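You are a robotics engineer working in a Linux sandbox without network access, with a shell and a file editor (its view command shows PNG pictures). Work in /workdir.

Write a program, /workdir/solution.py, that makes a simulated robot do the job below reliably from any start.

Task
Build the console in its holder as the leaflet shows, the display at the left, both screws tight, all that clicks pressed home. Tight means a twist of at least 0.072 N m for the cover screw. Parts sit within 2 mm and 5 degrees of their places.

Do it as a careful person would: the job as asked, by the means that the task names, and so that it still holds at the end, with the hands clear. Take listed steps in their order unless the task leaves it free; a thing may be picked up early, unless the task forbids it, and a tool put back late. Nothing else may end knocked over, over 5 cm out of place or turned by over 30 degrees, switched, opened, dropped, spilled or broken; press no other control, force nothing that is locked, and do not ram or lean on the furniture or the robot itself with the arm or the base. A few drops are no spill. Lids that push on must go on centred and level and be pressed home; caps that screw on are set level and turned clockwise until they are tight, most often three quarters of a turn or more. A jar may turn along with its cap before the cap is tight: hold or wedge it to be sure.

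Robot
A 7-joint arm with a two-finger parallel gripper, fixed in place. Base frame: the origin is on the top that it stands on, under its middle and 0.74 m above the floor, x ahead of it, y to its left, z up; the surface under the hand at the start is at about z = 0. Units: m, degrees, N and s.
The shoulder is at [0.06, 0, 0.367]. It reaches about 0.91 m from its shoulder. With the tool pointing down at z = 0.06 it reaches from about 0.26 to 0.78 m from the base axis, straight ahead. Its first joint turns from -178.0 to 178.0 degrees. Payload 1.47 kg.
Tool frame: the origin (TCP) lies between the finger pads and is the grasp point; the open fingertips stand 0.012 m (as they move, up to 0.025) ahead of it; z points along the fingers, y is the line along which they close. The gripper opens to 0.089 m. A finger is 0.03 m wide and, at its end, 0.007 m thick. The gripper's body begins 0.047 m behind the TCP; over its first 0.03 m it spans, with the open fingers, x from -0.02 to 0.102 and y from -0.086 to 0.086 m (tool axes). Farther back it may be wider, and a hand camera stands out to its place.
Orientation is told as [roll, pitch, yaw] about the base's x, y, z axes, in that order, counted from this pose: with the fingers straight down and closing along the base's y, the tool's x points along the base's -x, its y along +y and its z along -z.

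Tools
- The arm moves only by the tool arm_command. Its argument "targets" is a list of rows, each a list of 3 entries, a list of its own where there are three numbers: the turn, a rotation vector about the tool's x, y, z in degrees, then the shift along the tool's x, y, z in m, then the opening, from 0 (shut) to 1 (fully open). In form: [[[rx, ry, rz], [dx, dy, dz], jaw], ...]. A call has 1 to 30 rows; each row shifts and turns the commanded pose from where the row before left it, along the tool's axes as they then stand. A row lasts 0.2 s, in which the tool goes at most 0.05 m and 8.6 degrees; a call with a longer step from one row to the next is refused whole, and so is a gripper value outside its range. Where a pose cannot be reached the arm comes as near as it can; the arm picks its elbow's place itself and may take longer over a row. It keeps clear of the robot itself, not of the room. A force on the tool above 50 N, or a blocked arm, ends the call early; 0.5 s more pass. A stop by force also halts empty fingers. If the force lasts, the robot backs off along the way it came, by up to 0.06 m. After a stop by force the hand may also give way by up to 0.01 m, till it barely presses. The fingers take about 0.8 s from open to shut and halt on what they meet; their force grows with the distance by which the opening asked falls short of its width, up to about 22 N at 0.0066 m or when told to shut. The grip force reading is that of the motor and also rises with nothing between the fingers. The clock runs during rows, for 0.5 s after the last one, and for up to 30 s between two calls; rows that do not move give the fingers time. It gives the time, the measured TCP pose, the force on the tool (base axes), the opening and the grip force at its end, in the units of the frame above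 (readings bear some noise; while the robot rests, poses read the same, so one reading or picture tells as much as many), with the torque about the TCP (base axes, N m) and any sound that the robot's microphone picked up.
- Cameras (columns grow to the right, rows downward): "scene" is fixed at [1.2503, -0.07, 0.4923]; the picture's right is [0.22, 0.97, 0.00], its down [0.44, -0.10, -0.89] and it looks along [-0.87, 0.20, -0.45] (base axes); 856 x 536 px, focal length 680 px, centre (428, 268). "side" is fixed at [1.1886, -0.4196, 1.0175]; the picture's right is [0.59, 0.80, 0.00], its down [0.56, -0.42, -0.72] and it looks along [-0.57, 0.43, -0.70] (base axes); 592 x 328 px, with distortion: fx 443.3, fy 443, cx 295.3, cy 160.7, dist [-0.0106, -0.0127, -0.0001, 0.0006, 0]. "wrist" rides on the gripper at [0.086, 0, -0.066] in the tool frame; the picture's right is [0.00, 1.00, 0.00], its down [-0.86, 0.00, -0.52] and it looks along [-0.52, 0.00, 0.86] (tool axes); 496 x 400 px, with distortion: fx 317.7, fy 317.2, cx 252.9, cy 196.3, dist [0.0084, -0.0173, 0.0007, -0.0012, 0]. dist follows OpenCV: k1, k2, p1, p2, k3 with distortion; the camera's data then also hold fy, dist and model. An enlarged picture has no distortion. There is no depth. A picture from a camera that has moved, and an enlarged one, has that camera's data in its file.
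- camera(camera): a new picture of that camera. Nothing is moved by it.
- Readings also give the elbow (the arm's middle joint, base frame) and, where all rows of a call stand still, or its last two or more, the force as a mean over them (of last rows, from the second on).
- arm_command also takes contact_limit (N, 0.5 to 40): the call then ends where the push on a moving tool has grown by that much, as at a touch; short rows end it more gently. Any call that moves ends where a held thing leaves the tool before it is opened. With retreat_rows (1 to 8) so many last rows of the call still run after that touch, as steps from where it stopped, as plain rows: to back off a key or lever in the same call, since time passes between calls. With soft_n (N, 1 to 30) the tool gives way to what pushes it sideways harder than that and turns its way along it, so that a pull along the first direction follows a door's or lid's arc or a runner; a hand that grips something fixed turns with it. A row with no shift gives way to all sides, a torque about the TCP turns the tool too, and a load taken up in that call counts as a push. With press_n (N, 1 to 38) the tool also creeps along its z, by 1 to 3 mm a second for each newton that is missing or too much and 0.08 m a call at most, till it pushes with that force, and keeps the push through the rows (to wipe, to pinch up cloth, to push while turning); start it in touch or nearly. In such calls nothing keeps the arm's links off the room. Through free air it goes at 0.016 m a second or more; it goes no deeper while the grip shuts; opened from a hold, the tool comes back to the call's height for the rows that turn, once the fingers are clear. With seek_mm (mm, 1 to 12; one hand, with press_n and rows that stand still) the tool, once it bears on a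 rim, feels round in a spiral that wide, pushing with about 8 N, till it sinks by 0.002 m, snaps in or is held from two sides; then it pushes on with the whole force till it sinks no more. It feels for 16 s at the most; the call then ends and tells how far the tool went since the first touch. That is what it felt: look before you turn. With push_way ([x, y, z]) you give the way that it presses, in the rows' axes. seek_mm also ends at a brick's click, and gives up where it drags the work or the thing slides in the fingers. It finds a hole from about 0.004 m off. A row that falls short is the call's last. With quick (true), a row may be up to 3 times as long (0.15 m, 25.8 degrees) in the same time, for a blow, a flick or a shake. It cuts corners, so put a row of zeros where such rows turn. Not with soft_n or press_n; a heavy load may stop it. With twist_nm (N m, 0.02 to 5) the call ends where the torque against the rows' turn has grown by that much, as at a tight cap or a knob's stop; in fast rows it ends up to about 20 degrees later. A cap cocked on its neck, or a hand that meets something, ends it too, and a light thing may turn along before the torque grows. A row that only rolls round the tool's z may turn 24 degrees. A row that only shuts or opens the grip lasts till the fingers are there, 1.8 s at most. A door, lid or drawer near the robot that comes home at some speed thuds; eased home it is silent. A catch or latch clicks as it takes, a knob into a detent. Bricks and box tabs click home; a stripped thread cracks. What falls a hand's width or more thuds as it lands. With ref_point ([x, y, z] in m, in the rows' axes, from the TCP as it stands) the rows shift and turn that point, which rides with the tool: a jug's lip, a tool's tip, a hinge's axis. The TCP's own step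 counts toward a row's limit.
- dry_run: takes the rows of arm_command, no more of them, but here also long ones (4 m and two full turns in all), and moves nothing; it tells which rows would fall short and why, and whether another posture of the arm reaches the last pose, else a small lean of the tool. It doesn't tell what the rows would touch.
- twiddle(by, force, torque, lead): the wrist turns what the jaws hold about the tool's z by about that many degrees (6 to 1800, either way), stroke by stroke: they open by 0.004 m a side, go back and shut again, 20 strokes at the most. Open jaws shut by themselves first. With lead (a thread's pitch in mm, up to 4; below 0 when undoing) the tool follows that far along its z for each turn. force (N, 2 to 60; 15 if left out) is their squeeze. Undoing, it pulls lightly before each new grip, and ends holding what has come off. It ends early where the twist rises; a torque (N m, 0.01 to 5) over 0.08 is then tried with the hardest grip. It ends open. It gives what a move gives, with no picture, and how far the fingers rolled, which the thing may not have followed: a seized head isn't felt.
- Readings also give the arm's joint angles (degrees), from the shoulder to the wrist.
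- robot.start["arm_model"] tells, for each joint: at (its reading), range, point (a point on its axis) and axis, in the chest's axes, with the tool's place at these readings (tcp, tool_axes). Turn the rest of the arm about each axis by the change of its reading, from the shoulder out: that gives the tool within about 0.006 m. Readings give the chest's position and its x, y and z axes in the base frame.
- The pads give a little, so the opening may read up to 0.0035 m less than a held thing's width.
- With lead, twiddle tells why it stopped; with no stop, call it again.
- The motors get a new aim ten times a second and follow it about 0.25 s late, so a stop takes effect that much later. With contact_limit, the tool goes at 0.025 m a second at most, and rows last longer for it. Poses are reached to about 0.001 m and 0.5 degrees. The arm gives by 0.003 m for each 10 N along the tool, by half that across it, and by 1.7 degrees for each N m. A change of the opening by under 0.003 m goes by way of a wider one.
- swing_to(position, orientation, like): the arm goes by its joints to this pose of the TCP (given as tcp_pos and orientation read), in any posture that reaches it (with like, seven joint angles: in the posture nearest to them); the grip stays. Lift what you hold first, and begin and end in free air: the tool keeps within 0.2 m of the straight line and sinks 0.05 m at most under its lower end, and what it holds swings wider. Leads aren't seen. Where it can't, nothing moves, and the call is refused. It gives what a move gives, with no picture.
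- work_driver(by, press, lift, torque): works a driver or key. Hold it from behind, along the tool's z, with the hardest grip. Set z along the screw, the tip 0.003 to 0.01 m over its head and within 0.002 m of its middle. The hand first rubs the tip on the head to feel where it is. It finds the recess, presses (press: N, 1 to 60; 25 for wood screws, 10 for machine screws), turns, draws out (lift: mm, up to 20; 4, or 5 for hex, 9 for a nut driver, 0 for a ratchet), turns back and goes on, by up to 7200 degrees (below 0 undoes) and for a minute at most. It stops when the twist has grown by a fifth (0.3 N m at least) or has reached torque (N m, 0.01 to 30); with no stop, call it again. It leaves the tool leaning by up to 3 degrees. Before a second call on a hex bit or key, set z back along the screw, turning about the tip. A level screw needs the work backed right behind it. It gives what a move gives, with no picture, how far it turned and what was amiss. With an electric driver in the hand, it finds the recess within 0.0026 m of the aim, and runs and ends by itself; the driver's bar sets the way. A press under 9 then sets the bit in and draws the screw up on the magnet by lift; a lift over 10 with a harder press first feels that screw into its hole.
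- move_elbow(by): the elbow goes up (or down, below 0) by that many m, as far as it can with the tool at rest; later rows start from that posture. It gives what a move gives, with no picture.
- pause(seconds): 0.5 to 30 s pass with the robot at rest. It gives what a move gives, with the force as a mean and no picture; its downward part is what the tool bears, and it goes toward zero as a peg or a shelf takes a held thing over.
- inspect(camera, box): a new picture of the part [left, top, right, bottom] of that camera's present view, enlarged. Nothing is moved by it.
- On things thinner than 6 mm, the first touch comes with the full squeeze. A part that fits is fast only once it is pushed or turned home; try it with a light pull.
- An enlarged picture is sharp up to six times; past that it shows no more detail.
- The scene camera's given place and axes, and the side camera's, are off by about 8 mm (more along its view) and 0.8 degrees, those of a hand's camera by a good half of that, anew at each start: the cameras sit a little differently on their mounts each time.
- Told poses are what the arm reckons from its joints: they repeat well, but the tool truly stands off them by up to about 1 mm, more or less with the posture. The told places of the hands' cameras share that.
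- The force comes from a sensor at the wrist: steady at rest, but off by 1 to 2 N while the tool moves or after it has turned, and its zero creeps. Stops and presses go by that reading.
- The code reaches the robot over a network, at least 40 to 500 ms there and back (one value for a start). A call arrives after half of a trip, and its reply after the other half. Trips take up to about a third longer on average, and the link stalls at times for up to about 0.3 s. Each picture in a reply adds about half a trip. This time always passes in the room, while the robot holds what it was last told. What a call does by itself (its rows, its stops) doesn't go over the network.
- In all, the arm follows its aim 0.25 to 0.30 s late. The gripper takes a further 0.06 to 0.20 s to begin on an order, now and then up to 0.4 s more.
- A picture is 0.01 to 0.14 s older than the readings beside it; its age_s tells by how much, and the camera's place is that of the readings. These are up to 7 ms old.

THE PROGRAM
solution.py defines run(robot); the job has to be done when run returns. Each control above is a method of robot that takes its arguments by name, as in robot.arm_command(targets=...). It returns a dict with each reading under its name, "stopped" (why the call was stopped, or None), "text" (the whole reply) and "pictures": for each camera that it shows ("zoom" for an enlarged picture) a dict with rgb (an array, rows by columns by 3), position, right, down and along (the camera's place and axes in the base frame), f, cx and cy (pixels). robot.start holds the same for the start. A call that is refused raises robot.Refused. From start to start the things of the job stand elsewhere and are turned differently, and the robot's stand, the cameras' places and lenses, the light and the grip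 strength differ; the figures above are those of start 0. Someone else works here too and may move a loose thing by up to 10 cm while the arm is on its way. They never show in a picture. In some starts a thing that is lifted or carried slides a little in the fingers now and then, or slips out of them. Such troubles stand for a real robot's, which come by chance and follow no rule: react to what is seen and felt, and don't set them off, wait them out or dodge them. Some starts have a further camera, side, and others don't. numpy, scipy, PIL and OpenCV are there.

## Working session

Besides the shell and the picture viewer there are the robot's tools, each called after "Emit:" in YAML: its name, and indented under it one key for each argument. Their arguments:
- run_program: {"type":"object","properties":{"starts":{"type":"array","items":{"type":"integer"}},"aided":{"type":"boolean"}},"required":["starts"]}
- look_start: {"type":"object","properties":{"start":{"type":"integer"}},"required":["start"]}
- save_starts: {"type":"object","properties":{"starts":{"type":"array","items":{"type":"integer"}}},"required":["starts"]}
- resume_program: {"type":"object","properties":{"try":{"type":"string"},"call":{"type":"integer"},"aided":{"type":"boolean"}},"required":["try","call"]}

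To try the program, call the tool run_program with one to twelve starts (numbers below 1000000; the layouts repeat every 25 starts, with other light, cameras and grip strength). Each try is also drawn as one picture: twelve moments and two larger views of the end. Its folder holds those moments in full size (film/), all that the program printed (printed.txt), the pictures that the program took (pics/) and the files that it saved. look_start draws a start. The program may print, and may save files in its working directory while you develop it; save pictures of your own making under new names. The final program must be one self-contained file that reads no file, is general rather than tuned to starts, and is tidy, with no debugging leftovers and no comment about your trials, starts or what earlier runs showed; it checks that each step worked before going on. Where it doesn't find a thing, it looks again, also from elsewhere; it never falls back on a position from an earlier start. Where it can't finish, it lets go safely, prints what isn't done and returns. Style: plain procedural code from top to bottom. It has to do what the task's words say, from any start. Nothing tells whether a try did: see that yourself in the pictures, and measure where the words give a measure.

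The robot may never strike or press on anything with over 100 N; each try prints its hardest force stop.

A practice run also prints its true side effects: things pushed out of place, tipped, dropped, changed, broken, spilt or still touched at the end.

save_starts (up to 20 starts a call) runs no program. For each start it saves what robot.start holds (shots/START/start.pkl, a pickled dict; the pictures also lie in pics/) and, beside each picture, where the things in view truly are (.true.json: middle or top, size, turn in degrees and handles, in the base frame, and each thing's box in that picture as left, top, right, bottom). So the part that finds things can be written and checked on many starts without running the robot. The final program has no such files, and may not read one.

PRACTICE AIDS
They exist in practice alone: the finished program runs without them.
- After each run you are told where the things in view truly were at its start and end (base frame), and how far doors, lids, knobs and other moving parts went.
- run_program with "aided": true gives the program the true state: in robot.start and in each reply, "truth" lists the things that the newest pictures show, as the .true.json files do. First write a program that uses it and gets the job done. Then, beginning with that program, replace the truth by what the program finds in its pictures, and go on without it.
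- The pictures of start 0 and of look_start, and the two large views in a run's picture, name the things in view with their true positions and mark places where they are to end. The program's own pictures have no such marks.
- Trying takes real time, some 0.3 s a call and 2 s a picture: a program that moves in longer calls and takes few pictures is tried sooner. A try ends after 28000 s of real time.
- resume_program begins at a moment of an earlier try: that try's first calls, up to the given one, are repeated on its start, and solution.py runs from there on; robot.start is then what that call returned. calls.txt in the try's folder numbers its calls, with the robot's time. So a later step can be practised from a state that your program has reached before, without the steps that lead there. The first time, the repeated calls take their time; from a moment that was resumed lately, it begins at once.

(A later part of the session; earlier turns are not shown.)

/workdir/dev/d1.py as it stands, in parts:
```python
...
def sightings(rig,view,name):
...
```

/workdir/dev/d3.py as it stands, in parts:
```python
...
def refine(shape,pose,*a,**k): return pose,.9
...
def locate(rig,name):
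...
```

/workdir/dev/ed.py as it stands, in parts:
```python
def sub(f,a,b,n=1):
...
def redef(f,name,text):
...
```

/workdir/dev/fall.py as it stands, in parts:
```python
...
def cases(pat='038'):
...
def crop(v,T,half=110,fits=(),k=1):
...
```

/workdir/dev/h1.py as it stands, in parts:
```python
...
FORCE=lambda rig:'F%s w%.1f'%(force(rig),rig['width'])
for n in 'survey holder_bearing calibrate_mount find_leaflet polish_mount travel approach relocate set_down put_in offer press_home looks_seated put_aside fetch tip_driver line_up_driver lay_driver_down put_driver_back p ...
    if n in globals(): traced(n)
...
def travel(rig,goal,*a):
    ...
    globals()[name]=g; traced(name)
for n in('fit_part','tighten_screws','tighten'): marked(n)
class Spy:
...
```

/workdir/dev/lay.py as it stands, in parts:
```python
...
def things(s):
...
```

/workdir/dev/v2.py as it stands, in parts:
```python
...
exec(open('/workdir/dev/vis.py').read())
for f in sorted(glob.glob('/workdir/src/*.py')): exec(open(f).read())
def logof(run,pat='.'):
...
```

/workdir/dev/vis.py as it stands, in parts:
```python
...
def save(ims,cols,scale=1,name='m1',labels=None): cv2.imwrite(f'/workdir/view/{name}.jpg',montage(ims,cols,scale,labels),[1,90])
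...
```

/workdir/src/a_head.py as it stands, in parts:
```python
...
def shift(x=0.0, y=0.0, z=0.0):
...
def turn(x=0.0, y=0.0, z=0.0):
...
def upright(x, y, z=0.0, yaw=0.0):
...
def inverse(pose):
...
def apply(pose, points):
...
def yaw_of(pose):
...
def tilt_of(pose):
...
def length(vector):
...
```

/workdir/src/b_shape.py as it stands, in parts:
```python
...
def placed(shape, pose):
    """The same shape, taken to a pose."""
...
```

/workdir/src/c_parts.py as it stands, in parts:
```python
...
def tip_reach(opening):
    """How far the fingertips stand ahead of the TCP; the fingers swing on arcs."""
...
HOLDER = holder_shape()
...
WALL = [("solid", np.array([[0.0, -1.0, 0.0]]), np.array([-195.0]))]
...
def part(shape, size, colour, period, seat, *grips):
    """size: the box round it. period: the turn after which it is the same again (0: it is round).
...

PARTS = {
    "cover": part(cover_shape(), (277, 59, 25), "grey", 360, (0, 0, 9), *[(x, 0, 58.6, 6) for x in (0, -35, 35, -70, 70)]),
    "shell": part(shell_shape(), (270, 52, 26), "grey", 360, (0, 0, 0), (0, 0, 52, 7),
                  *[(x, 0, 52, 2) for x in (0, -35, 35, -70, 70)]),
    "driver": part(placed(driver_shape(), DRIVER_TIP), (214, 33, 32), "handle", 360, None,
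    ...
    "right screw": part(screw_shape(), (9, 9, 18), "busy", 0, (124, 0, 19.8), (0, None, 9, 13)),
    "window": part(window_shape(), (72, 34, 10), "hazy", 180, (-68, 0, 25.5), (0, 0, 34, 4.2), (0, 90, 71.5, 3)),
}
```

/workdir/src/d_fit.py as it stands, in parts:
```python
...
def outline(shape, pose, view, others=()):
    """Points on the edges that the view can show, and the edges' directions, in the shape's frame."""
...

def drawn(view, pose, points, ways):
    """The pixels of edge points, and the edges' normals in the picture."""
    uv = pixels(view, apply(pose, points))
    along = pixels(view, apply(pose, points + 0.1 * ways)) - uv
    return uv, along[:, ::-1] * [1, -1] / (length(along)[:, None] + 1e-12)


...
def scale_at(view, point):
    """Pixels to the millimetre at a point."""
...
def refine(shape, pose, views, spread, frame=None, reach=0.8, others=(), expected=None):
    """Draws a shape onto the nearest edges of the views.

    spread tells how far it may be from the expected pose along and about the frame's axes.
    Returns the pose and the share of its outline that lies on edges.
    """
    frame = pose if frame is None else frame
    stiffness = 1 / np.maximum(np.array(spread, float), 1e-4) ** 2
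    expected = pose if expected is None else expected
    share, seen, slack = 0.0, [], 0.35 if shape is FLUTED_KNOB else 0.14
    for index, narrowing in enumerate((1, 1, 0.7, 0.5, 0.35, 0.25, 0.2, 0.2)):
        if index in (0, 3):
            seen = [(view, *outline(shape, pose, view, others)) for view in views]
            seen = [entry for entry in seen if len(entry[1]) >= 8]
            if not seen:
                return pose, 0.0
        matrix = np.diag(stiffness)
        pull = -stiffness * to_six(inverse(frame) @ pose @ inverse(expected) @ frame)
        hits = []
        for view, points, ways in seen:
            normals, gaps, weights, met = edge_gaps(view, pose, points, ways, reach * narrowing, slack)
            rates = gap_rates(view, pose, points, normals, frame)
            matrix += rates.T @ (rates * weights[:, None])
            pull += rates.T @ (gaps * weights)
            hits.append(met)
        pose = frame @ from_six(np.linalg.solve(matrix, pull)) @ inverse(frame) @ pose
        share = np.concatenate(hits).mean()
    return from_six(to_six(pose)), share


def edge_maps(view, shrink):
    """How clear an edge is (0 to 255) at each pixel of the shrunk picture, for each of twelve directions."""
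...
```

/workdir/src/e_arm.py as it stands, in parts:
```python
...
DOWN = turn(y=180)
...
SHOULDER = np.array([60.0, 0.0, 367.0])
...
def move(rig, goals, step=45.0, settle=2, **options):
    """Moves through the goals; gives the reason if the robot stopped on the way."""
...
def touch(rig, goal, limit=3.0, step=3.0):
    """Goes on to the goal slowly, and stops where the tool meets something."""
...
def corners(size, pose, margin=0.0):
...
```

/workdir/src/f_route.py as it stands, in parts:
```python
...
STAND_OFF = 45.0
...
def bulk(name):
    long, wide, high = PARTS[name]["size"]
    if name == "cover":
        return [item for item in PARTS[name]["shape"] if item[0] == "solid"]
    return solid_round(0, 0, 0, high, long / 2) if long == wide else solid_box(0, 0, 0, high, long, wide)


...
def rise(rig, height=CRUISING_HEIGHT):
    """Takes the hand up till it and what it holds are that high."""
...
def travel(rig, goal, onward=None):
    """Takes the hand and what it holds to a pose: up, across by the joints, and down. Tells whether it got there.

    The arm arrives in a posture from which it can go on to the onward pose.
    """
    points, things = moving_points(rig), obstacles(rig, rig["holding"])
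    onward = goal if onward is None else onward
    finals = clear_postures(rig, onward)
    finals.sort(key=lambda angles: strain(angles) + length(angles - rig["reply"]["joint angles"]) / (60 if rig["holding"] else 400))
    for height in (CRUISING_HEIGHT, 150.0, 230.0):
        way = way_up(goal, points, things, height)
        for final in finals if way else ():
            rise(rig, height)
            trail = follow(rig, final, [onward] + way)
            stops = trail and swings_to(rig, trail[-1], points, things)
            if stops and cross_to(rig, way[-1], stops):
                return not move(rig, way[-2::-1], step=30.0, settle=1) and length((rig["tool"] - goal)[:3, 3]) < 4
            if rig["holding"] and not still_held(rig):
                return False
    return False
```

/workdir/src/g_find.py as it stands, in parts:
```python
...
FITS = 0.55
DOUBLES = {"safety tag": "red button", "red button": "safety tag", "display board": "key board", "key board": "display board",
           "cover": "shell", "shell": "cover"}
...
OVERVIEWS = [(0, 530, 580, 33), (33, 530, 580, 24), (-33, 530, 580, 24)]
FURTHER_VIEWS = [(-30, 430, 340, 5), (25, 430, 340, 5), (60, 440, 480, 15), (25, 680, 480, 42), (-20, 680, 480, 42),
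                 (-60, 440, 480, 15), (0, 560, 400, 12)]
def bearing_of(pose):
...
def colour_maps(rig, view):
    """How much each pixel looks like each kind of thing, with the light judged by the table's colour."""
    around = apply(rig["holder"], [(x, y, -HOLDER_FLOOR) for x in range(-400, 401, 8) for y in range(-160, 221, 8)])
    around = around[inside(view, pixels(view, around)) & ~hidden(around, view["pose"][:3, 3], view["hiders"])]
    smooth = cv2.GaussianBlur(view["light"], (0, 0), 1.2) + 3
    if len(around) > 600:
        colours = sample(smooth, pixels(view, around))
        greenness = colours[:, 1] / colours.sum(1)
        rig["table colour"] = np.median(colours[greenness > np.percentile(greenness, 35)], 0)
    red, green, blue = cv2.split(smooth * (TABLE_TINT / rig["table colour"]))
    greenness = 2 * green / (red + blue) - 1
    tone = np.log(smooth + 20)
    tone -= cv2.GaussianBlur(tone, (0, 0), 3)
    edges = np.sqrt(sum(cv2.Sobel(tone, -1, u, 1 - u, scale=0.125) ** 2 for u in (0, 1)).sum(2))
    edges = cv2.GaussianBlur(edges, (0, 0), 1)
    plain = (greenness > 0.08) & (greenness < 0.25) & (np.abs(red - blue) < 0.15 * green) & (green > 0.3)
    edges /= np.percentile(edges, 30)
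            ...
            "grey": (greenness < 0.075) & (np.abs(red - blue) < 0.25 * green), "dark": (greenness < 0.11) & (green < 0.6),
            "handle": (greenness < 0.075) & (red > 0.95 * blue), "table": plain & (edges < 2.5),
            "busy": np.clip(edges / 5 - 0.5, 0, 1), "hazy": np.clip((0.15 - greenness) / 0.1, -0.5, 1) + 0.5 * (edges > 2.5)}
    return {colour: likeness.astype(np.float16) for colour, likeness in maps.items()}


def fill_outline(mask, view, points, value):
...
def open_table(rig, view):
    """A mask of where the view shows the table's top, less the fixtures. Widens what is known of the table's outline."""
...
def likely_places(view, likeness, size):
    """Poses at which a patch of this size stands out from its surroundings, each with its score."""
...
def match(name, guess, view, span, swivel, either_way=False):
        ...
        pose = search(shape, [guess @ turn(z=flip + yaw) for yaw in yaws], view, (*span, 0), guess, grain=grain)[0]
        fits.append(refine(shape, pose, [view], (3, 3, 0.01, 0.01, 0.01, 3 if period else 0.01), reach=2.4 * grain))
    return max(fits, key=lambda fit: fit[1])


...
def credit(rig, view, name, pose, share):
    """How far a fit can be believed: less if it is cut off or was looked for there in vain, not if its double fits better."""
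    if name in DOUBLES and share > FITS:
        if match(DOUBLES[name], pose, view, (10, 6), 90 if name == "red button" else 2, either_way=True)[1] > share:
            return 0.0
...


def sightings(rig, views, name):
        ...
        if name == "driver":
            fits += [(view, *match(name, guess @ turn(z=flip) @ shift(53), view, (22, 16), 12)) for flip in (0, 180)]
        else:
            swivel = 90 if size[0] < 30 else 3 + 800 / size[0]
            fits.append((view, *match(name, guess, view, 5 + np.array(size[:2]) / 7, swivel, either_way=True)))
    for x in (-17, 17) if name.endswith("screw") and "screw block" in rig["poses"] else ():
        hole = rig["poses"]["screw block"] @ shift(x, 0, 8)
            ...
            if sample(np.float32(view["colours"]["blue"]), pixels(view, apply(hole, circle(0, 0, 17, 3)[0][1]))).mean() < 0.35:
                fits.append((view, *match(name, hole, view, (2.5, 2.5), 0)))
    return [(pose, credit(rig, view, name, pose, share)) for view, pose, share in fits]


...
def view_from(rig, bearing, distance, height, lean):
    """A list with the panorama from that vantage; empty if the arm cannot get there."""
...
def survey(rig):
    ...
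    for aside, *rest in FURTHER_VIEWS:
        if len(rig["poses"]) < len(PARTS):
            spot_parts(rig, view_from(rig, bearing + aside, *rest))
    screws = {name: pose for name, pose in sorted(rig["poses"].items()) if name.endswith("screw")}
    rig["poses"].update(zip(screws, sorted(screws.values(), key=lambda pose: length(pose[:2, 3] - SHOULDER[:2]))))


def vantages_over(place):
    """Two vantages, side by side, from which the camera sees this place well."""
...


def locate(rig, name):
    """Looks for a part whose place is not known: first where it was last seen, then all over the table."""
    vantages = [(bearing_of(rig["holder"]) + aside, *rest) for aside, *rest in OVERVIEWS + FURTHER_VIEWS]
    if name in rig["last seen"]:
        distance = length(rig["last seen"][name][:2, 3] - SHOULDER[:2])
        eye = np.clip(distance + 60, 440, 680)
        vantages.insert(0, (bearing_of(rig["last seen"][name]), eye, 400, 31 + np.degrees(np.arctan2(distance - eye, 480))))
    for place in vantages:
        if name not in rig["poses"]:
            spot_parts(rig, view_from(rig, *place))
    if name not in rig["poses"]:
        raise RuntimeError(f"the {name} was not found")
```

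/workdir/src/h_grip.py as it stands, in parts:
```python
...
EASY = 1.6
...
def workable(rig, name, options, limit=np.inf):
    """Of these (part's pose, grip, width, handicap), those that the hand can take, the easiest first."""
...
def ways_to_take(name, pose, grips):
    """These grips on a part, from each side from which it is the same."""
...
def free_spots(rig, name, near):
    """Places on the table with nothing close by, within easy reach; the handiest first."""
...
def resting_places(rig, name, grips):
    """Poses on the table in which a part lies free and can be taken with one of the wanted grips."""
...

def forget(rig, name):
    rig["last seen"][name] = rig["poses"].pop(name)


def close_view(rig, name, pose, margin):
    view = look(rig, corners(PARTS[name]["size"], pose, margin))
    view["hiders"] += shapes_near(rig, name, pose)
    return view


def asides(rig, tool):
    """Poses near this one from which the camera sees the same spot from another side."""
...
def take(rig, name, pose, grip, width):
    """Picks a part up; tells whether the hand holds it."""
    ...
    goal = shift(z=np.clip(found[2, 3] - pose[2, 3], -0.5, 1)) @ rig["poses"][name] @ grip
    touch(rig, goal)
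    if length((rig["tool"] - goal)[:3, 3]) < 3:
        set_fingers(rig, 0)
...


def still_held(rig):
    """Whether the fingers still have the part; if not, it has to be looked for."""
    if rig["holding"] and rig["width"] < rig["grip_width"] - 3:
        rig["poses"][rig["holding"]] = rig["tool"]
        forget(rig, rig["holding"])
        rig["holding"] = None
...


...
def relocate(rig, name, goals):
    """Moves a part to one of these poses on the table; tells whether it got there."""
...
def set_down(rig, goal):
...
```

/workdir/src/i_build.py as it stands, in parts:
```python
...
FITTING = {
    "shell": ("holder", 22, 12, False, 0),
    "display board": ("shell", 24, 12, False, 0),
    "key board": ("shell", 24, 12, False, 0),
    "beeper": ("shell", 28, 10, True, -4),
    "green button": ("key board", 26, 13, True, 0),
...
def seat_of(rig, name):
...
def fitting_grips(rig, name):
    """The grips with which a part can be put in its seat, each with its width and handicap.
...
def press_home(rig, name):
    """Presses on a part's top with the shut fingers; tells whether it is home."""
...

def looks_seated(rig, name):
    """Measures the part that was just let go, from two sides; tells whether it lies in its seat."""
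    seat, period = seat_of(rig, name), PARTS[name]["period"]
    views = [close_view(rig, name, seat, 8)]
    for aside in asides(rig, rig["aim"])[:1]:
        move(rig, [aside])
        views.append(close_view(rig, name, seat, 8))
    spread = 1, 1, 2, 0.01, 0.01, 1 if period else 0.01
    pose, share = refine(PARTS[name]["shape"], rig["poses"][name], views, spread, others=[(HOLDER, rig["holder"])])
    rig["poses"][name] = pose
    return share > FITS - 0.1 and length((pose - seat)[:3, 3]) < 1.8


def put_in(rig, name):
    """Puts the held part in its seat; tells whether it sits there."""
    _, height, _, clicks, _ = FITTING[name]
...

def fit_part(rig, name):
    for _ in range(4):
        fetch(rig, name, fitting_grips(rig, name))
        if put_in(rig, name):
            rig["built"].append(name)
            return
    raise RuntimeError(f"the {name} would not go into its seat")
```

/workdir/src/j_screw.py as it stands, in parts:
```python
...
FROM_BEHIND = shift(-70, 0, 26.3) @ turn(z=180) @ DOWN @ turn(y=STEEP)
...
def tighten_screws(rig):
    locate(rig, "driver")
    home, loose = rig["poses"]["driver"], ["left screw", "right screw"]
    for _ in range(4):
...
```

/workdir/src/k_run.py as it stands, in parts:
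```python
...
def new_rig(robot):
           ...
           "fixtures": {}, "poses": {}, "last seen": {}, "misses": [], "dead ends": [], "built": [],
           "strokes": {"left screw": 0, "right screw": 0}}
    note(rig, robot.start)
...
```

View /workdir/view/m1.jpg

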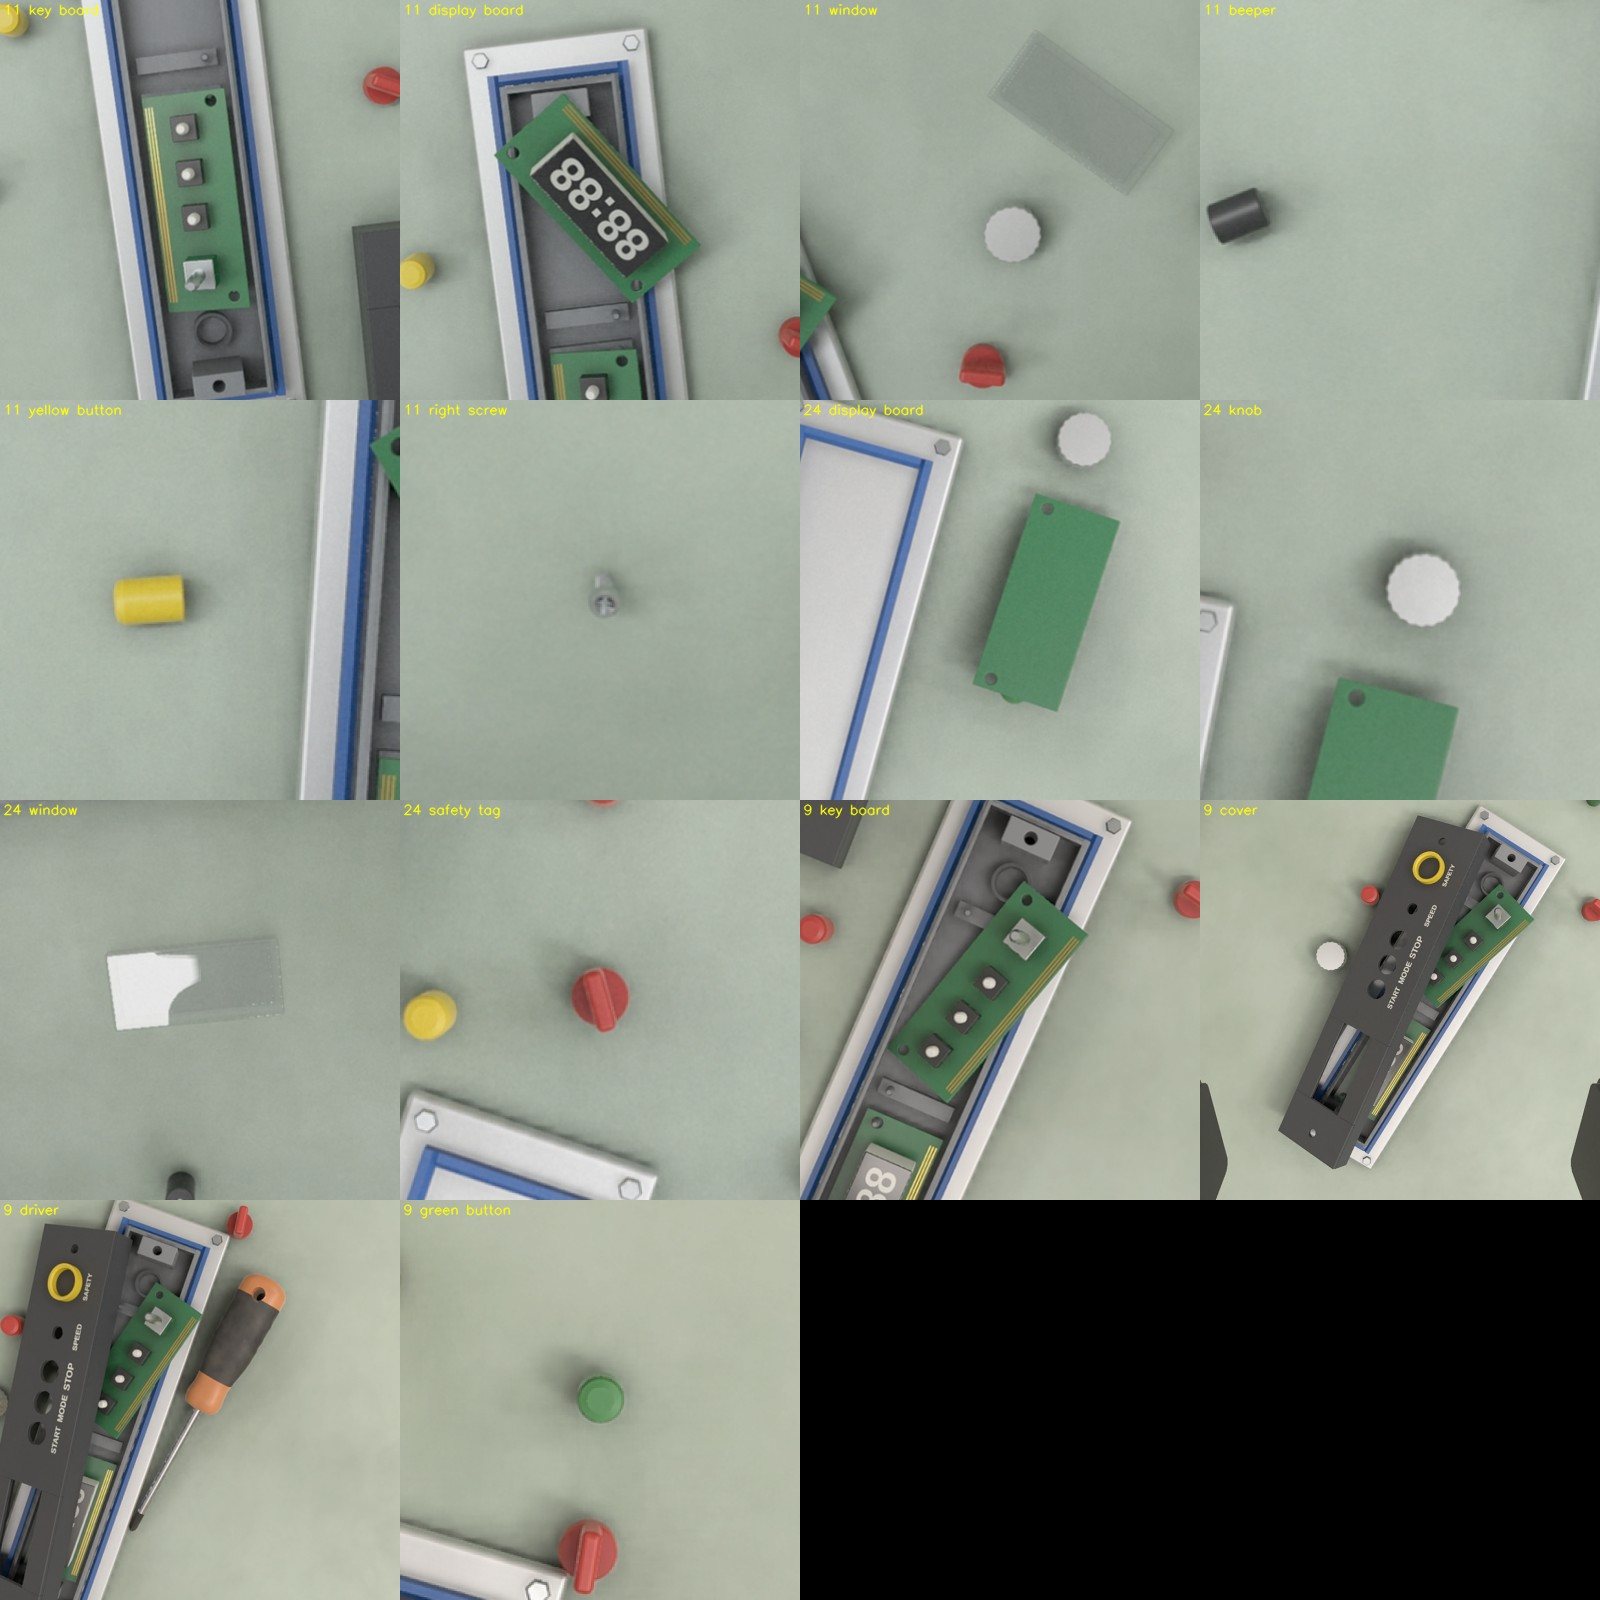

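```bash
cd /workdir; python --version; cp -r src /tmp/src_039; grep -n "search(" src/*.py | cut -c1-150; cat > /tmp/e.py <<'E'
exec(open('/workdir/dev/ed.py').read())
import re,glob
for f in glob.glob('/workdir/src/*.py'):
    s=open(f).read()
    s2=re.sub(r'(= search\(.*?\]?), (view|views\[0\]), \(',lambda m:m.group(1)+(', [view], (' if m.group(2)=='view' else ', views[:1], ('),s)
    if s2!=s: open(f,'w').write(s2)
redef('d_fit','search','''def edge_merits(view, pose, points, ways, shifts, shrink):
    """For each of the shifts, the summed clearness of the edges that the shifted points lie on."""
    maps, normals = edge_maps(view, shrink), drawn(view, pose, points, ways)[1]
    index = np.round(np.arctan2(normals[:, 1:], normals[:, :1]) * 12 / np.pi).astype(np.int32) % 12
    local = apply(inverse(view["pose"]) @ pose, points).T.astype(np.float32)[:, :, None]
    moves = (shifts @ view["pose"][:3, :3]).T.astype(np.float32)
    nearness = 1 / (local[2] + moves[2])
    for axis, limit in ((1, maps.shape[1]), (0, maps.shape[2])):
        place = (local[axis] + moves[axis]) * nearness * float(view["f"][axis] / shrink)
        place += float((view["centre"][axis] + 0.5) / shrink + 1)
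        index = index * limit + place.clip(0, limit - 1).astype(np.int32)
    return maps.take(index).sum(0, np.uint16) / 255


def search(shape, poses, views, spans, frame=np.eye(4), others=(), grain=0.5):
    """Tries each pose at every shift within the spans along the frame's axes; gives the best and its merit."""
    best, outlined = (poses[0], 0.0), None
    for pose in poses:
        if outlined is None or np.abs(pose - outlined)[:3, :3].max() > 0.15:
            outlined, seen = pose, outlines(shape, pose, views, others, 200)
        if seen:
            scale = scale_at(seen[0][0], apply(pose, seen[0][1].mean(0)))
            shrink = int(np.clip(round(grain * scale), 1, 12))
            grid = np.meshgrid(*[np.arange(-count, count + 1) for count in np.int32(np.array(spans) * scale / shrink)])
            shifts = np.stack(grid, -1).reshape(-1, 3) @ frame[:3, :3].T * shrink / scale
            merit = sum(edge_merits(view, pose, points, ways, shifts, shrink) for view, points, ways in seen)
            merit /= sum(len(points) + 10 for _, points, _ in seen)
            if merit.max() > best[1]:
                best = shift(*shifts[merit.argmax()]) @ pose, float(merit.max())
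    return best
''')
sub('d_fit','''def drawn(view''','''def outlines(shape, pose, views, others, most=10000):
    """Each view that shows enough of the shape, with so many points of its outline at the most, and their directions."""
    seen = []
    for view in views:
        points, ways = outline(shape, pose, view, others)
        thinned = np.linspace(0, len(points) - 1, min(len(points), most)).round().astype(int)
        seen += [(view, points[thinned], ways[thinned])] * (len(points) >= 8)
    return seen


def drawn(view''')
sub('d_fit','''            seen = [(view, *outline(shape, pose, view, others)) for view in views]
            seen = [entry for entry in seen if len(entry[1]) >= 8]
''','''            seen = outlines(shape, pose, views, others)
''')
E
python /tmp/e.py; grep -n "search(" src/*.py | cut -c1-170; cat dev/ed.py; cat dev/d1.py
```

```text
Python 3.13.15
src/d_fit.py:177:def search(shape, poses, view, spans, frame=None, others=(), grain=0.5):
src/e_arm.py:190:            pose = search(shape, [shift(*camera[:3, 2] * depth) @ tool], view, (16, 16, 0), camera)[0]
src/g_find.py:72:            pose = search(LEAFLET, poses, view, (260, 70, 0), side, grain=4.0)[0]
src/g_find.py:73:            pose = search(LEAFLET, [pose @ turn(z=yaw) for yaw in np.arange(-1, 1.1, 0.5)], view, (8, 8, 0), grain=1.0)[0]
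src/g_find.py:161:        pose = search(shape, [guess @ turn(z=flip + yaw) for yaw in yaws], view, (*span, 0), guess, grain=grain)[0]
src/g_find.py:245:            pose = search(HOLDER, [rig["holder"]], view, (5, 5, 4), end, grain=0.4)[0]
src/h_grip.py:193:        slid = search(shape, [pads @ turn(y=tilt) @ inverse(pads) @ pose for tilt in tilts], view, (9, 0, 7), pads)[0]
src/i_build.py:58:        moved = search(shape, [places[name]], view, (3, 3, 0), near, others, grain=0.3)[0]
src/j_screw.py:32:        pose = search(shape, [pose], views[0], (3, 3, 2 + swivel), pose)[0]
src/d_fit.py:200:def search(shape, poses, views, spans, frame=np.eye(4), others=(), grain=0.5):
src/e_arm.py:190:            pose = search(shape, [shift(*camera[:3, 2] * depth) @ tool], [view], (16, 16, 0), camera)[0]
src/g_find.py:72:            pose = search(LEAFLET, poses, [view], (260, 70, 0), side, grain=4.0)[0]
src/g_find.py:73:            pose = search(LEAFLET, [pose @ turn(z=yaw) for yaw in np.arange(-1, 1.1, 0.5)], [view], (8, 8, 0), grain=1.0)[0]
src/g_find.py:161:        pose = search(shape, [guess @ turn(z=flip + yaw) for yaw in yaws], [view], (*span, 0), guess, grain=grain)[0]
src/g_find.py:245:            pose = search(HOLDER, [rig["holder"]], [view], (5, 5, 4), end, grain=0.4)[0]
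src/h_grip.py:193:        slid = search(shape, [pads @ turn(y=tilt) @ inverse(pads) @ pose for tilt in tilts], [view], (9, 0, 7), pads)[0]
src/i_build.py:58:        moved = search(shape, [places[name]], [view], (3, 3, 0), near, others, grain=0.3)[0]
src/j_screw.py:32:        pose = search(shape, [pose], views[:1], (3, 3, 2 + swivel), pose)[0]
def sub(f,a,b,n=1):
    p=f'/workdir/src/{f}.py' if '/' not in f else f'/workdir/{f}'; s=open(p).read()
    assert s.count(a)>=1,(f,a); assert n==0 or s.count(a)==n,(f,a,s.count(a)); open(p,'w').write(s.replace(a,b))
def redef(f,name,text):
    import re
    p=f'/workdir/src/{f}.py' if '/' not in f else f'/workdir/{f}'; s=open(p).read()
    m=re.search(rf'^def {name}\(.*?(?=^\S|\Z)',s.replace(f'def {name}(',f'def {name}(',1),re.S|re.M)
    i=s.index(f'def {name}('); m=re.search(r'^\S',s[i+4:].split('\n',1)[1],re.M); j=len(s) if m is None else i+4+len(s[i+4:].split('\n',1)[0])+1+m.start()
    open(p,'w').write(s[:i]+(text.strip('\n')+'\n\n\n' if text.strip() else '')+s[j:])
"""offline detection test on logged panoramas"""
import sys; A=sys.argv[1:]; sys.argv=['x']
exec(open('/workdir/dev/v2.py').read())
from lay import things
N={'console shell':'shell','console cover':'cover','display window':'window','speed knob':'knob','cross screwdriver':'driver','cover screw':'screw'}
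def truth(s): return [(N.get(t['name'],t['name']),upright(1000*t['centre'][0],1000*t['centre'][1],1000*t['foot_top_z'][0],t['yaw'])) for t in things(s)]
def err(T,name,P):
    c=[(length((Q-P)[:3,3]),wrap(yaw_of(Q)-yaw_of(P),PARTS[name]['period']) if PARTS[name]['period'] else 0) for n,Q in T if name.endswith(n)]
    return min(c) if c else (0,0)
_s=sightings; REC={}
def sightings(rig,view,name):
    f=_s(rig,view,name); REC.setdefault(name,[]).extend((sh,P) for P,sh in f); return f
def test(run,pic=False):
    s=int(run.split('start')[1]); V=logof(run,'pan'); T=truth(s); t0=time.process_time()
    for v in V: v['hiders'].append((STAND,np.eye(4)))
    H=blue_frame(V[0]); H,sh=refine(HOLDER,H,V[:1],(5,5,.5,.01,.01,2),reach=2.5); L,sl=find_leaflet(H,V[:3])
    if H[:3,0]@L[:3,0]<0: H=H@turn(z=180)
    rig=dict(holder=H,misses=[],poses={},table=np.zeros((0,2)),fixtures={'leaflet':(LEAFLET_BULK,L),'wall':(WALL,L),'holder':(HOLDER_BULK,H)})
    out=[]
    for vs in [V[:3]]+[[v] for v in V[3:]]:
        REC.clear(); had=set(rig['poses']); spot_parts(rig,vs)
        for n in PARTS:
            if n in had: continue
            R=[(sh,err(T,n,P)) for sh,P in REC.get(n,[])]; good=max([sh for sh,e in R if e[0]<7 and abs(e[1])<12],default=0); bad=max([sh for sh,e in R if not(e[0]<7 and abs(e[1])<12)],default=0)
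            flag='' if n in rig['poses'] and good>bad else '!WRONG' if n in rig['poses'] else '?'
            out.append(f"{n[:5]}{flag} {good*100:.0f}/{bad*100:.0f}")
        out.append('|')
    print(s,'%.0fs'%(time.process_time()-t0),' '.join(out))
    if pic: save([overlay(v,[(PARTS[n]['shape'],P) for n,P in rig['poses'].items()]+[(LEAFLET,L)],1,1)//(2-v['open'][...,None]) for v in V[:4]],2,.7)
    return rig,V
if __name__=='__main__':
    for r in A: test(r.split('/')[-1],len(A)==1)
```

```bash
cd /workdir; cat > /tmp/e.py <<'E'
exec(open('/workdir/dev/ed.py').read())
sub('c_parts','''PARTS = {
''','''def toppled(name, radius, lean=90.0, lift=0.0):
    """A part as it lies on its side. The rim of its foot, of this radius, is at the low end of x and so far off the table."""
    wide, _, high = PARTS[name]["size"]
    lying = shift(-high / 2, 0, lift) @ turn(y=lean) @ shift(-radius) @ turn(z=90)
    return part(placed(PARTS[name]["shape"], lying), (high, wide, wide), PARTS[name]["colour"], 360, None, (0, 0, wide, 2))


PARTS = {
''')
sub('c_parts','''*[(x, 0, 52, 2) for x in (0, -35, 35, -70, 70)]),''','''*[(x, 0, 52, 2) for x in (0, -35, 35, -70, 70)], (0, 0, 52, 8.2)),''')
sub('c_parts','''(0, 90, 71.5, 3)),
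}

''','''(0, 90, 71.5, 3)),
}
THINGS = list(PARTS)
SCREWS = ["left screw", "right screw"]
PARTS.update({"toppled " + name: toppled(name, *manner) for name, *manner in (
    ("green button", 7), ("yellow button", 7), ("red button", 7), ("beeper", 6.5), ("knob", 11.7),
    ("left screw", 2.5, 81), ("right screw", 2.5, 81), ("safety tag", 9, 111, 2.7))})
''')
sub('f_route','''    if name == "cover":
''','''    if name in ("cover", "shell", "display board", "key board"):
''')
sub('g_find','''if name.endswith("screw") and "screw block"''','''if name in SCREWS and "screw block"''')
sub('g_find','''    screws = {name: pose for name, pose in sorted(rig["poses"].items()) if name.endswith("screw")}''','''    screws = {name: rig["poses"][name] for name in SCREWS if name in rig["poses"]}''')
sub('i_build','name.endswith("screw")','name in SCREWS',2)
sub('j_screw','''rig["poses"]["driver"], ["left screw", "right screw"]''','''rig["poses"]["driver"], list(SCREWS)''')
sub('k_run','''{"left screw": 0, "right screw": 0}''','''dict.fromkeys(SCREWS, 0)''')
sub('g_find','len(rig["poses"]) < len(PARTS)','len(rig["poses"]) < len(THINGS)')
sub('g_find','''"handle": (greenness < 0.075) & (red > 0.95 * blue), "table": plain & (edges < 2.5),''','''"handle": (greenness < 0.075) & (red > 0.95 * blue), "orange": (red > 1.25 * green) & (green > 1.15 * blue),
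            "table": plain & (edges < 2.5),''')
redef('g_find','match','''def swivels(name, swivel, grain):
    """Turns of a part by up to that much either way, in steps that move its ends by about the grain."""
    step = np.degrees(2.6 * grain / PARTS[name]["size"][0])
    count = int(swivel / step) if PARTS[name]["period"] else 0
    return [turn(z=index * step) for index in range(-count, count + 1)]


def either_way(name, pose):
    return [pose, pose @ turn(z=180)] if PARTS[name]["period"] == 360 else [pose]


def match(name, guesses, view, span, swivel):
    """Fits a part that stands near one of the guesses; gives its pose and the share of its outline that is met."""
    shape, size, period = (PARTS[name][key] for key in ("shape", "size", "period"))
    fits, grain = [], max(0.5, size[0] / 200)
    for guess in guesses:
        pose = search(shape, [guess @ spin for spin in swivels(name, swivel, grain)], [view], (*span, 0), guess, grain=grain)[0]
        fits.append(refine(shape, pose, [view], (3, 3, 0.01, 0.01, 0.01, 3 if period else 0.01), reach=2.4 * grain))
    return max(fits, key=lambda fit: fit[1])
''')
sub('g_find','''match(DOUBLES[name], pose, view, (10, 6), 90 if name == "red button" else 2, either_way=True)''','''match(DOUBLES[name], either_way(name, pose), view, (10, 6), 90 if name == "red button" else 2)''')
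sub('g_find','''match(name, guess @ turn(z=flip) @ shift(53), view, (22, 16), 12)) for flip in (0, 180)]''','''match(name, [handle @ shift(53)], view, (22, 16), 12)) for handle in either_way(name, guess)]''')
sub('g_find','''match(name, guess, view, 5 + np.array(size[:2]) / 7, swivel, either_way=True)''','''match(name, either_way(name, guess), view, 5 + np.array(size[:2]) / 7, swivel)''')
sub('g_find','match(name, hole, view','match(name, [hole], view')
redef('g_find','spot_parts','''def forms_of(rig, name):
    """The ways in which a part may lie: one that has been lost from sight may have toppled."""
    return [name, "toppled " + name] if name in rig["last seen"] and "toppled " + name in PARTS else [name]


def known_form(rig, name):
    return next((form for form in forms_of(rig, name) if form in rig["poses"]), None)


def spot_parts(rig, views):
    """Enters the parts that these views show on the table and whose places are not known."""
    for view in views:
        view["colours"] = colour_maps(rig, view)
        view["open"] = open_table(rig, view)
    for name in THINGS:
        if not known_form(rig, name):
            fits = [(form, *fit) for form in forms_of(rig, name) for fit in sightings(rig, views, form)]
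            form, pose, share = max(fits, key=lambda fit: fit[2], default=(name, None, 0.0))
            if share > FITS:
                rig["poses"][form] = pose


def shapes_near(rig, name, pose):
    """What may hide some of a part that has this pose."""
    return [(HOLDER, rig["holder"])] + [
        (PARTS[other]["shape"], place) for other, place in rig["poses"].items()
        if other != name and length((place - pose)[:2, 3]) < (PARTS[name]["size"][0] + PARTS[other]["size"][0]) / 2 + 20]


def landing_places(rig, view, name, last):
    """Guesses at a fallen part's pose: under where it was last seen, and on patches of its colour near there."""
    colour, size = ("orange", (100, 30, 28)) if name == "driver" else (PARTS[name]["colour"], PARTS[name]["size"])
    likeness = np.float32(view["colours"][colour])
    for other, pose in rig["poses"].items():
        if PARTS[other]["colour"] == colour:
            fill_outline(likeness, view, corners(PARTS[other]["size"], pose), 0)
    patches = [pose for _, pose in likely_places(view, likeness, size) if length((pose - last)[:2, 3]) < 170][:2]
    return [upright(*last[:2, 3], 0, yaw_of(last))] + [
        pose @ shift(53 * (name == "driver")) for patch in patches for pose in either_way(name, patch)]


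def fit_fallen(rig, views, name, last):
    """Fits a part that may lie askew on top of other things to two views; gives its pose and how far it can be believed."""
    shape, size, period = (PARTS[name][key] for key in ("shape", "size", "period"))
    grain, span, coarse = np.clip(size[0] / 50, 0.9, 2.3), 8 + size[0] / 10, []
    rolls, pitches = ([0], range(-5, 6)) if name == "driver" else (range(-30, 31, 15) if name in THINGS else [0], range(-2, 3))
    for guess in landing_places(rig, views[0], name, last):
        for tilt in [turn(roll, pitch * min(15, 1000 / size[0])) for roll in rolls for pitch in pitches]:
            poses = [guess @ spin @ shift(z=20) @ tilt for spin in swivels(name, 90 if size[0] < 30 else 7 + 800 / size[0], grain)]
            coarse.append(search(shape, poses, views, (span, span, 8), np.diag([1, 1, 3]), grain=grain))
    fits = []
    for pose, _ in sorted(coarse, key=lambda fit: -fit[1])[:10]:
        for reach in (2.4 * grain, 1.2):
            pose, share = refine(shape, pose, views, (3, 3, 4, 8, 8, 3 if period else 0.01), None, reach, shapes_near(rig, name, pose))
        fits.append((pose, share))
    pose, share = max(fits, key=lambda fit: fit[1])
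    return pose, credit(rig, views[0], name, pose, share)
''')
redef('g_find','vantages_over','''def look_near(rig, name):
    """Looks from two sides at the place where a part was last seen, for it on the table or on top of other things."""
    last = rig["last seen"][name]
    distance, bearing = length(last[:2, 3] - SHOULDER[:2]), bearing_of(last)
    eye = np.clip(distance + 40, 440, 680)
    lean, aside = 31 + np.degrees(np.arctan2(distance - eye, 480)), np.copysign(np.degrees(140 / eye), bearing)
    views = view_from(rig, bearing, eye, 400, lean) + view_from(rig, bearing - aside, eye, 400, lean)
    spot_parts(rig, views)
    form, fits = known_form(rig, name), [(None, None, FITS + 0.05)]
    if form:
        pose = rig["poses"].pop(form)
        fits = [(form, pose, refine(PARTS[form]["shape"], pose, views, (3, 3, 1, 0.01, 0.01, 1), reach=1.2)[1] + 0.06)]
    if len(views) == 2 and fits[0][2] < 0.8:
        fits += [(form, *fit_fallen(rig, views, form, last)) for form in forms_of(rig, name)]
    form, pose, _ = max(fits, key=lambda fit: fit[2])
    if form:
        rig["poses"][form] = pose
''')
redef('g_find','locate','''def locate(rig, name):
    """Looks for a part whose place is not known: where it was last seen, all over the table, and all that once more.

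    Gives the form in which it lies.
    """
    for _ in range(2):
        if name in rig["last seen"] and not known_form(rig, name):
            look_near(rig, name)
        for aside, *rest in OVERVIEWS + FURTHER_VIEWS:
            if not known_form(rig, name):
                spot_parts(rig, view_from(rig, bearing_of(rig["holder"]) + aside, *rest))
        if known_form(rig, name):
            return known_form(rig, name)
        rig["misses"].clear()
    raise RuntimeError(f"the {name} was not found")
''')
redef('h_grip','shapes_near','')
redef('h_grip','forget','''def forget(rig, name):
    rig["last seen"][name.removeprefix("toppled ")] = rig["poses"].pop(name)
''')
redef('h_grip','approach','''def close_fit(name, pose, views):
    """Fits a part to close views: where it is expected, or else where the last view shows it better."""
    shape, size, period = (PARTS[name][key] for key in ("shape", "size", "period"))
    askew = 3 if tilt_of(pose) > 0.5 else 0.01
    spread = 3, 3, 1 + askew, askew, askew, 3 if period else 0.01
    matched = match(name, either_way(name, pose), views[-1], (12, 12), 90 if size[0] < 30 else 6)[0]
    expected, elsewhere = refine(shape, pose, views, spread, reach=2.0), refine(shape, matched, views, spread, reach=1.2)
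    far = length(corners(size, elsewhere[0]) - corners(size, pose)).max() > 7
    return elsewhere if elsewhere[1] > expected[1] + 0.03 * far else expected


def approach(rig, name, pose, grip):
    """Brings the hand before a part and measures it from two sides. Gives its pose, or None if it is not as expected."""
    size, before = PARTS[name]["size"], pose @ grip @ shift(z=-STAND_OFF)
    if not any(travel(rig, tool, pose @ grip) for tool in asides(rig, before) + [before]):
        rig["dead ends"].append(pose @ grip)
        return None
    views = [close_view(rig, name, pose, 14)]
    found, share = close_fit(name, pose, views)
    if share > FITS - 0.1 and length(corners(size, found) - corners(size, pose)).max() < 7:
        move(rig, [before, found @ grip @ shift(z=-30)])
        views.append(close_view(rig, name, found, 4))
        found, share = close_fit(name, found, views)
        if share > FITS + 0.05 and length(corners(size, found) - corners(size, pose)).max() < 9:
            return found
    rig["poses"][name] = found if share > FITS + 0.05 else pose
    if share <= FITS + 0.05:
        rig["misses"].append((size, pose))
        forget(rig, name)
    return None
''')
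sub('h_grip','''    touch(rig, goal)
    if length''','''    move(rig, [goal @ shift(z=-27)], settle=0)
    touch(rig, goal)
    if length''')
sub('h_grip','''rig["poses"][rig["holding"]] = rig["tool"]
''','''rig["poses"][rig["holding"]] = rig["tool"] @ rig["held"]
''')
sub('f_route','''            rise(rig, height)
            trail''','''            rise(rig, height)
            if rig["holding"] and not still_held(rig):
                return False
            trail''')
sub('i_build',''', views, spread, others=[(HOLDER, rig["holder"])])''',''', views, spread)''')
redef('i_build','fetch','''def try_to_take(rig, name, grips):
    """Takes a part with one of the wanted grips; tells whether it did.

    If the part lies too far or too close for them, it is only moved to a free spot.
    """
    options = ways_to_take(name, rig["poses"][name], grips)
    option = next(workable(rig, name, options, EASY if grips[0][0] is FROM_BEHIND else np.inf), None)
    if option is None:
        relocate(rig, name, resting_places(rig, name, grips))
    return option is not None and take(rig, name, *option)


def stand_up(rig, name):
    """Takes a toppled part with its foot sticking out, and sets it down on the foot's rim so that it rocks upright."""
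    long, wide, _ = PARTS[name]["size"]
    grip = upright(2 - long / 2, 0, 4.9, 180) @ DOWN @ turn(y=-8) @ shift(16, 0, -tip_reach(wide))
    options = [(spot @ turn(z=yaw) @ turn(y=-74) @ shift(long / 2), grip, wide, 0.02 * rank)
               for rank, spot in enumerate(free_spots(rig, name, rig["poses"][name])[:40]) for yaw in (0, 40, -40, 80, -80)]
    for goal, _, _ in islice(workable(rig, name, options), 1):
        if try_to_take(rig, name, [(grip, wide, 0)]) and set_down(rig, goal):
            forget(rig, name)


def fetch(rig, name, grips):
    """Gets a part into the hand with one of the wanted grips, wherever and however it lies."""
    for _ in range(10):
        form = locate(rig, name)
        if form != name:
            stand_up(rig, form)
        elif try_to_take(rig, name, grips):
            return
    raise RuntimeError(f"the {name} could not be picked up")


def fell_into_seat(rig, name):
    """Tells whether a part that left the hand early lies in its seat, and presses it home if it clicks."""
    size, seat = PARTS[name]["size"], seat_of(rig, name)
    if locate(rig, name) != name or length((rig["poses"][name] - seat)[:3, 3]) > 4:
        return False
    if FITTING[name][3]:
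        return tilt_of(rig["poses"][name]) < 8 and press_home(rig, name)
    above = min((seat @ upright(0, 0, size[2] + 70, yaw) @ DOWN for yaw in (0, 180)), key=roll_of)
    return travel(rig, above) and looks_seated(rig, name)
''')
redef('i_build','fit_part','''def fit_part(rig, name):
    for _ in range(5):
        fetch(rig, name, fitting_grips(rig, name))
        if put_in(rig, name) or fell_into_seat(rig, name):
            rig["built"].append(name)
            return
    raise RuntimeError(f"the {name} would not go into its seat")
''')
redef('i_build','looks_seated','''def looks_seated(rig, name):
    """Measures the part under the hand from two sides; tells whether it lies in its seat."""
    seat, (shape, size, period) = seat_of(rig, name), (PARTS[name][key] for key in ("shape", "size", "period"))
    views = [close_view(rig, name, seat, 8)]
    for aside in asides(rig, rig["aim"])[:1]:
        move(rig, [aside])
        views.append(close_view(rig, name, seat, 8))
    level = shift(*(rig["poses"][name] - seat)[:3, 3]) @ seat
    pose, share = refine(shape, level, views, (1, 1, 2, 0.01, 0.01, 1 if period else 0.01))
    askew, better = refine(shape, rig["poses"][name], views, (1, 1, 2, 3, 3, 1 if period else 0.01), reach=1.5)
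    if better > share + 0.08:
        pose, share = askew, better
    rig["poses"][name] = pose
    return share > FITS - 0.1 and length((pose - seat)[:3, 3]) < 1.8 and np.ptp(corners(size, pose)[::2, 2]) < 2.2
''')
E
python /tmp/e.py; grep -n "in PARTS" dev/h1.py dev/d1.py dev/d3.py src/*.py | cut -c1-170
```

```text
dev/h1.py:29:        n=next((n for n in PARTS if PARTS[n]['shape'] is shape),'holder' if shape is HOLDER else shape)
dev/h1.py:59:    say('unknown:',[n for n in PARTS if n not in rig['poses']])
dev/d1.py:22:        for n in PARTS:
src/f_route.py:45:        return [item for item in PARTS[name]["shape"] if item[0] == "solid"]
src/g_find.py:217:    return [name, "toppled " + name] if name in rig["last seen"] and "toppled " + name in PARTS else [name]
src/k_run.py:32:            if steps[0] in PARTS:
```

```bash
cd /workdir; sed -i "s/for n in PARTS if n not in rig\['poses'\]/for n in THINGS if not known_form(rig,n)/" dev/h1.py; sed -i "s/        for n in PARTS:/        for n in THINGS:/; s/rig=dict(holder=H,misses=\[\],/rig=dict({'last seen':{}},holder=H,misses=[],/" dev/d1.py
cat > dev/d4.py <<'E'
exec(open('/workdir/dev/fall.py').read())
N={'console shell':'shell','console cover':'cover','display window':'window','speed knob':'knob','cross screwdriver':'driver','cover screw':'screw'}
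ims=[];lab=[]; _ff=fit_fallen
def fit_fallen(rig,V,n,l):
    t=time.process_time(); r=_ff(rig,V,n,l); print('    fallen',n,'%.2f %.0fs'%(r[1],time.process_time()-t),r[0][:3,3],'tilt %.0f'%tilt_of(r[0])); return r
for run,name,place,V,t,r in cases(AA[0]):
    if len(AA)>1 and not re.search(AA[1],name): continue
    r['last seen']={name:place}; r['poses'].pop(name,None); Q=list(V); view_from=lambda *a:[Q.pop(0)]
    r['fixtures']['wall']=(WALL,r['fixtures']['wall'][1])
    look_near(r,name); f=known_form(r,name); P=r['poses'].get(f)
    tr=[(x['centre'],x['yaw'],x['tilt']) for x in t or [] if name.endswith(N.get(x['name'],x['name']))]
    print(run,name,'->',f,f and (apply(P,(0,0,PARTS[f]['size'][2]/2)),round(yaw_of(P)),round(tilt_of(P))),tr,flush=True)
    ims.append(crop(V[0],P if f else place,20+PARTS[name]['size'][0]*.5,[(PARTS[f]['shape'],P)] if f else [],2)); lab.append(run[9:]+' '+str(f))
save(ims,4,1,labels=lab)
E
export OMP_NUM_THREADS=1 OPENBLAS_NUM_THREADS=1; time python dev/d4.py 038
```

```text
    fallen key board 0.89 9s [441.37 -50.56  18.09] tilt 12
038_start11 key board -> key board (array([441.25, -47.13,  34.23]), 180, 12) [([0.441, -0.047, 0.035], 180.0, 12)]
    fallen display board 0.92 13s [561.64 -61.76  25.42] tilt 8
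038_start11 display board -> display board (array([560.5 , -61.74,  33.84]), 35, 8) [([0.56, -0.061, 0.037], 35.0, 8)]
038_start11 window -> window (array([ 572.48, -222.63,    5.  ]), 35, 0) [([0.572, -0.223, 0.005], -146.0, 0)]
038_start11 beeper -> toppled beeper (array([447.77, 103.64,   6.5 ]), 120, 0) [([0.447, 0.104, 0.007], 30.0, 90)]
038_start11 yellow button -> toppled yellow button (array([536.33,  40.72,   7.  ]), 97, 0) [([0.536, 0.041, 0.007], -173.0, 90)]
038_start11 right screw -> right screw (array([289.03, 106.02,   9.  ]), 0, 0) [([0.289, 0.106, 0.009], -162.0, 0), ([0.232, -0.062, 0.009], 161.0, 0)]
    fallen display board 0.68 13s [ 470.64 -255.3    15.89] tilt 6
038_start24 display board -> display board (array([ 470.89, -256.16,   24.35]), -48, 6) [([0.47, -0.255, 0.011], 132.0, 175)]
    fallen knob 0.82 1s [ 523.55 -313.46   -1.03] tilt 4
    fallen toppled knob 0.59 7s [ 564.44 -238.8    -6.44] tilt 4
038_start24 knob -> knob (array([ 524.02, -313.69,    6.95]), 0, 4) [([0.524, -0.314, 0.008], 61.0, 0)]
038_start24 window -> window (array([308.86, 199.77,   5.  ]), 134, 0) [([0.309, 0.201, 0.005], -46.0, 0)]
    fallen safety tag 0.69 23s [ 613.9  -267.82   -1.52] tilt 6
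    fallen toppled safety tag 0.60 10s [ 611.2  -267.44   -2.24] tilt 40
038_start24 safety tag -> safety tag (array([ 613.14, -267.65,   11.5 ]), -10, 0) [([0.613, -0.267, 0.012], 169.0, 0)]
    fallen key board 0.96 8s [ 502.36 -164.13   17.04] tilt 13
038_start9 key board -> key board (array([ 505.05, -161.44,   33.1 ]), -61, 13) [([0.505, -0.161, 0.035], -61.0, 14)]
    fallen cover 0.94 25s [482.02 -91.35  16.75] tilt 27
038_start9 cover -> cover (array([485.84, -87.05,  27.85]), -38, 27) [([0.486, -0.087, 0.029], -38.0, 27)]
038_start9 driver -> driver (array([ 453.11, -185.22,   16.  ]), 126, 0) [([0.453, -0.188, 0.008], 127.0, 157)]
038_start9 green button -> green button (array([ 597.91, -294.74,   10.5 ]), 0, 0) [([0.598, -0.295, 0.011], -37.0, 0)]
real	2m19.088s
user	2m17.309s
sys	0m1.392s
```

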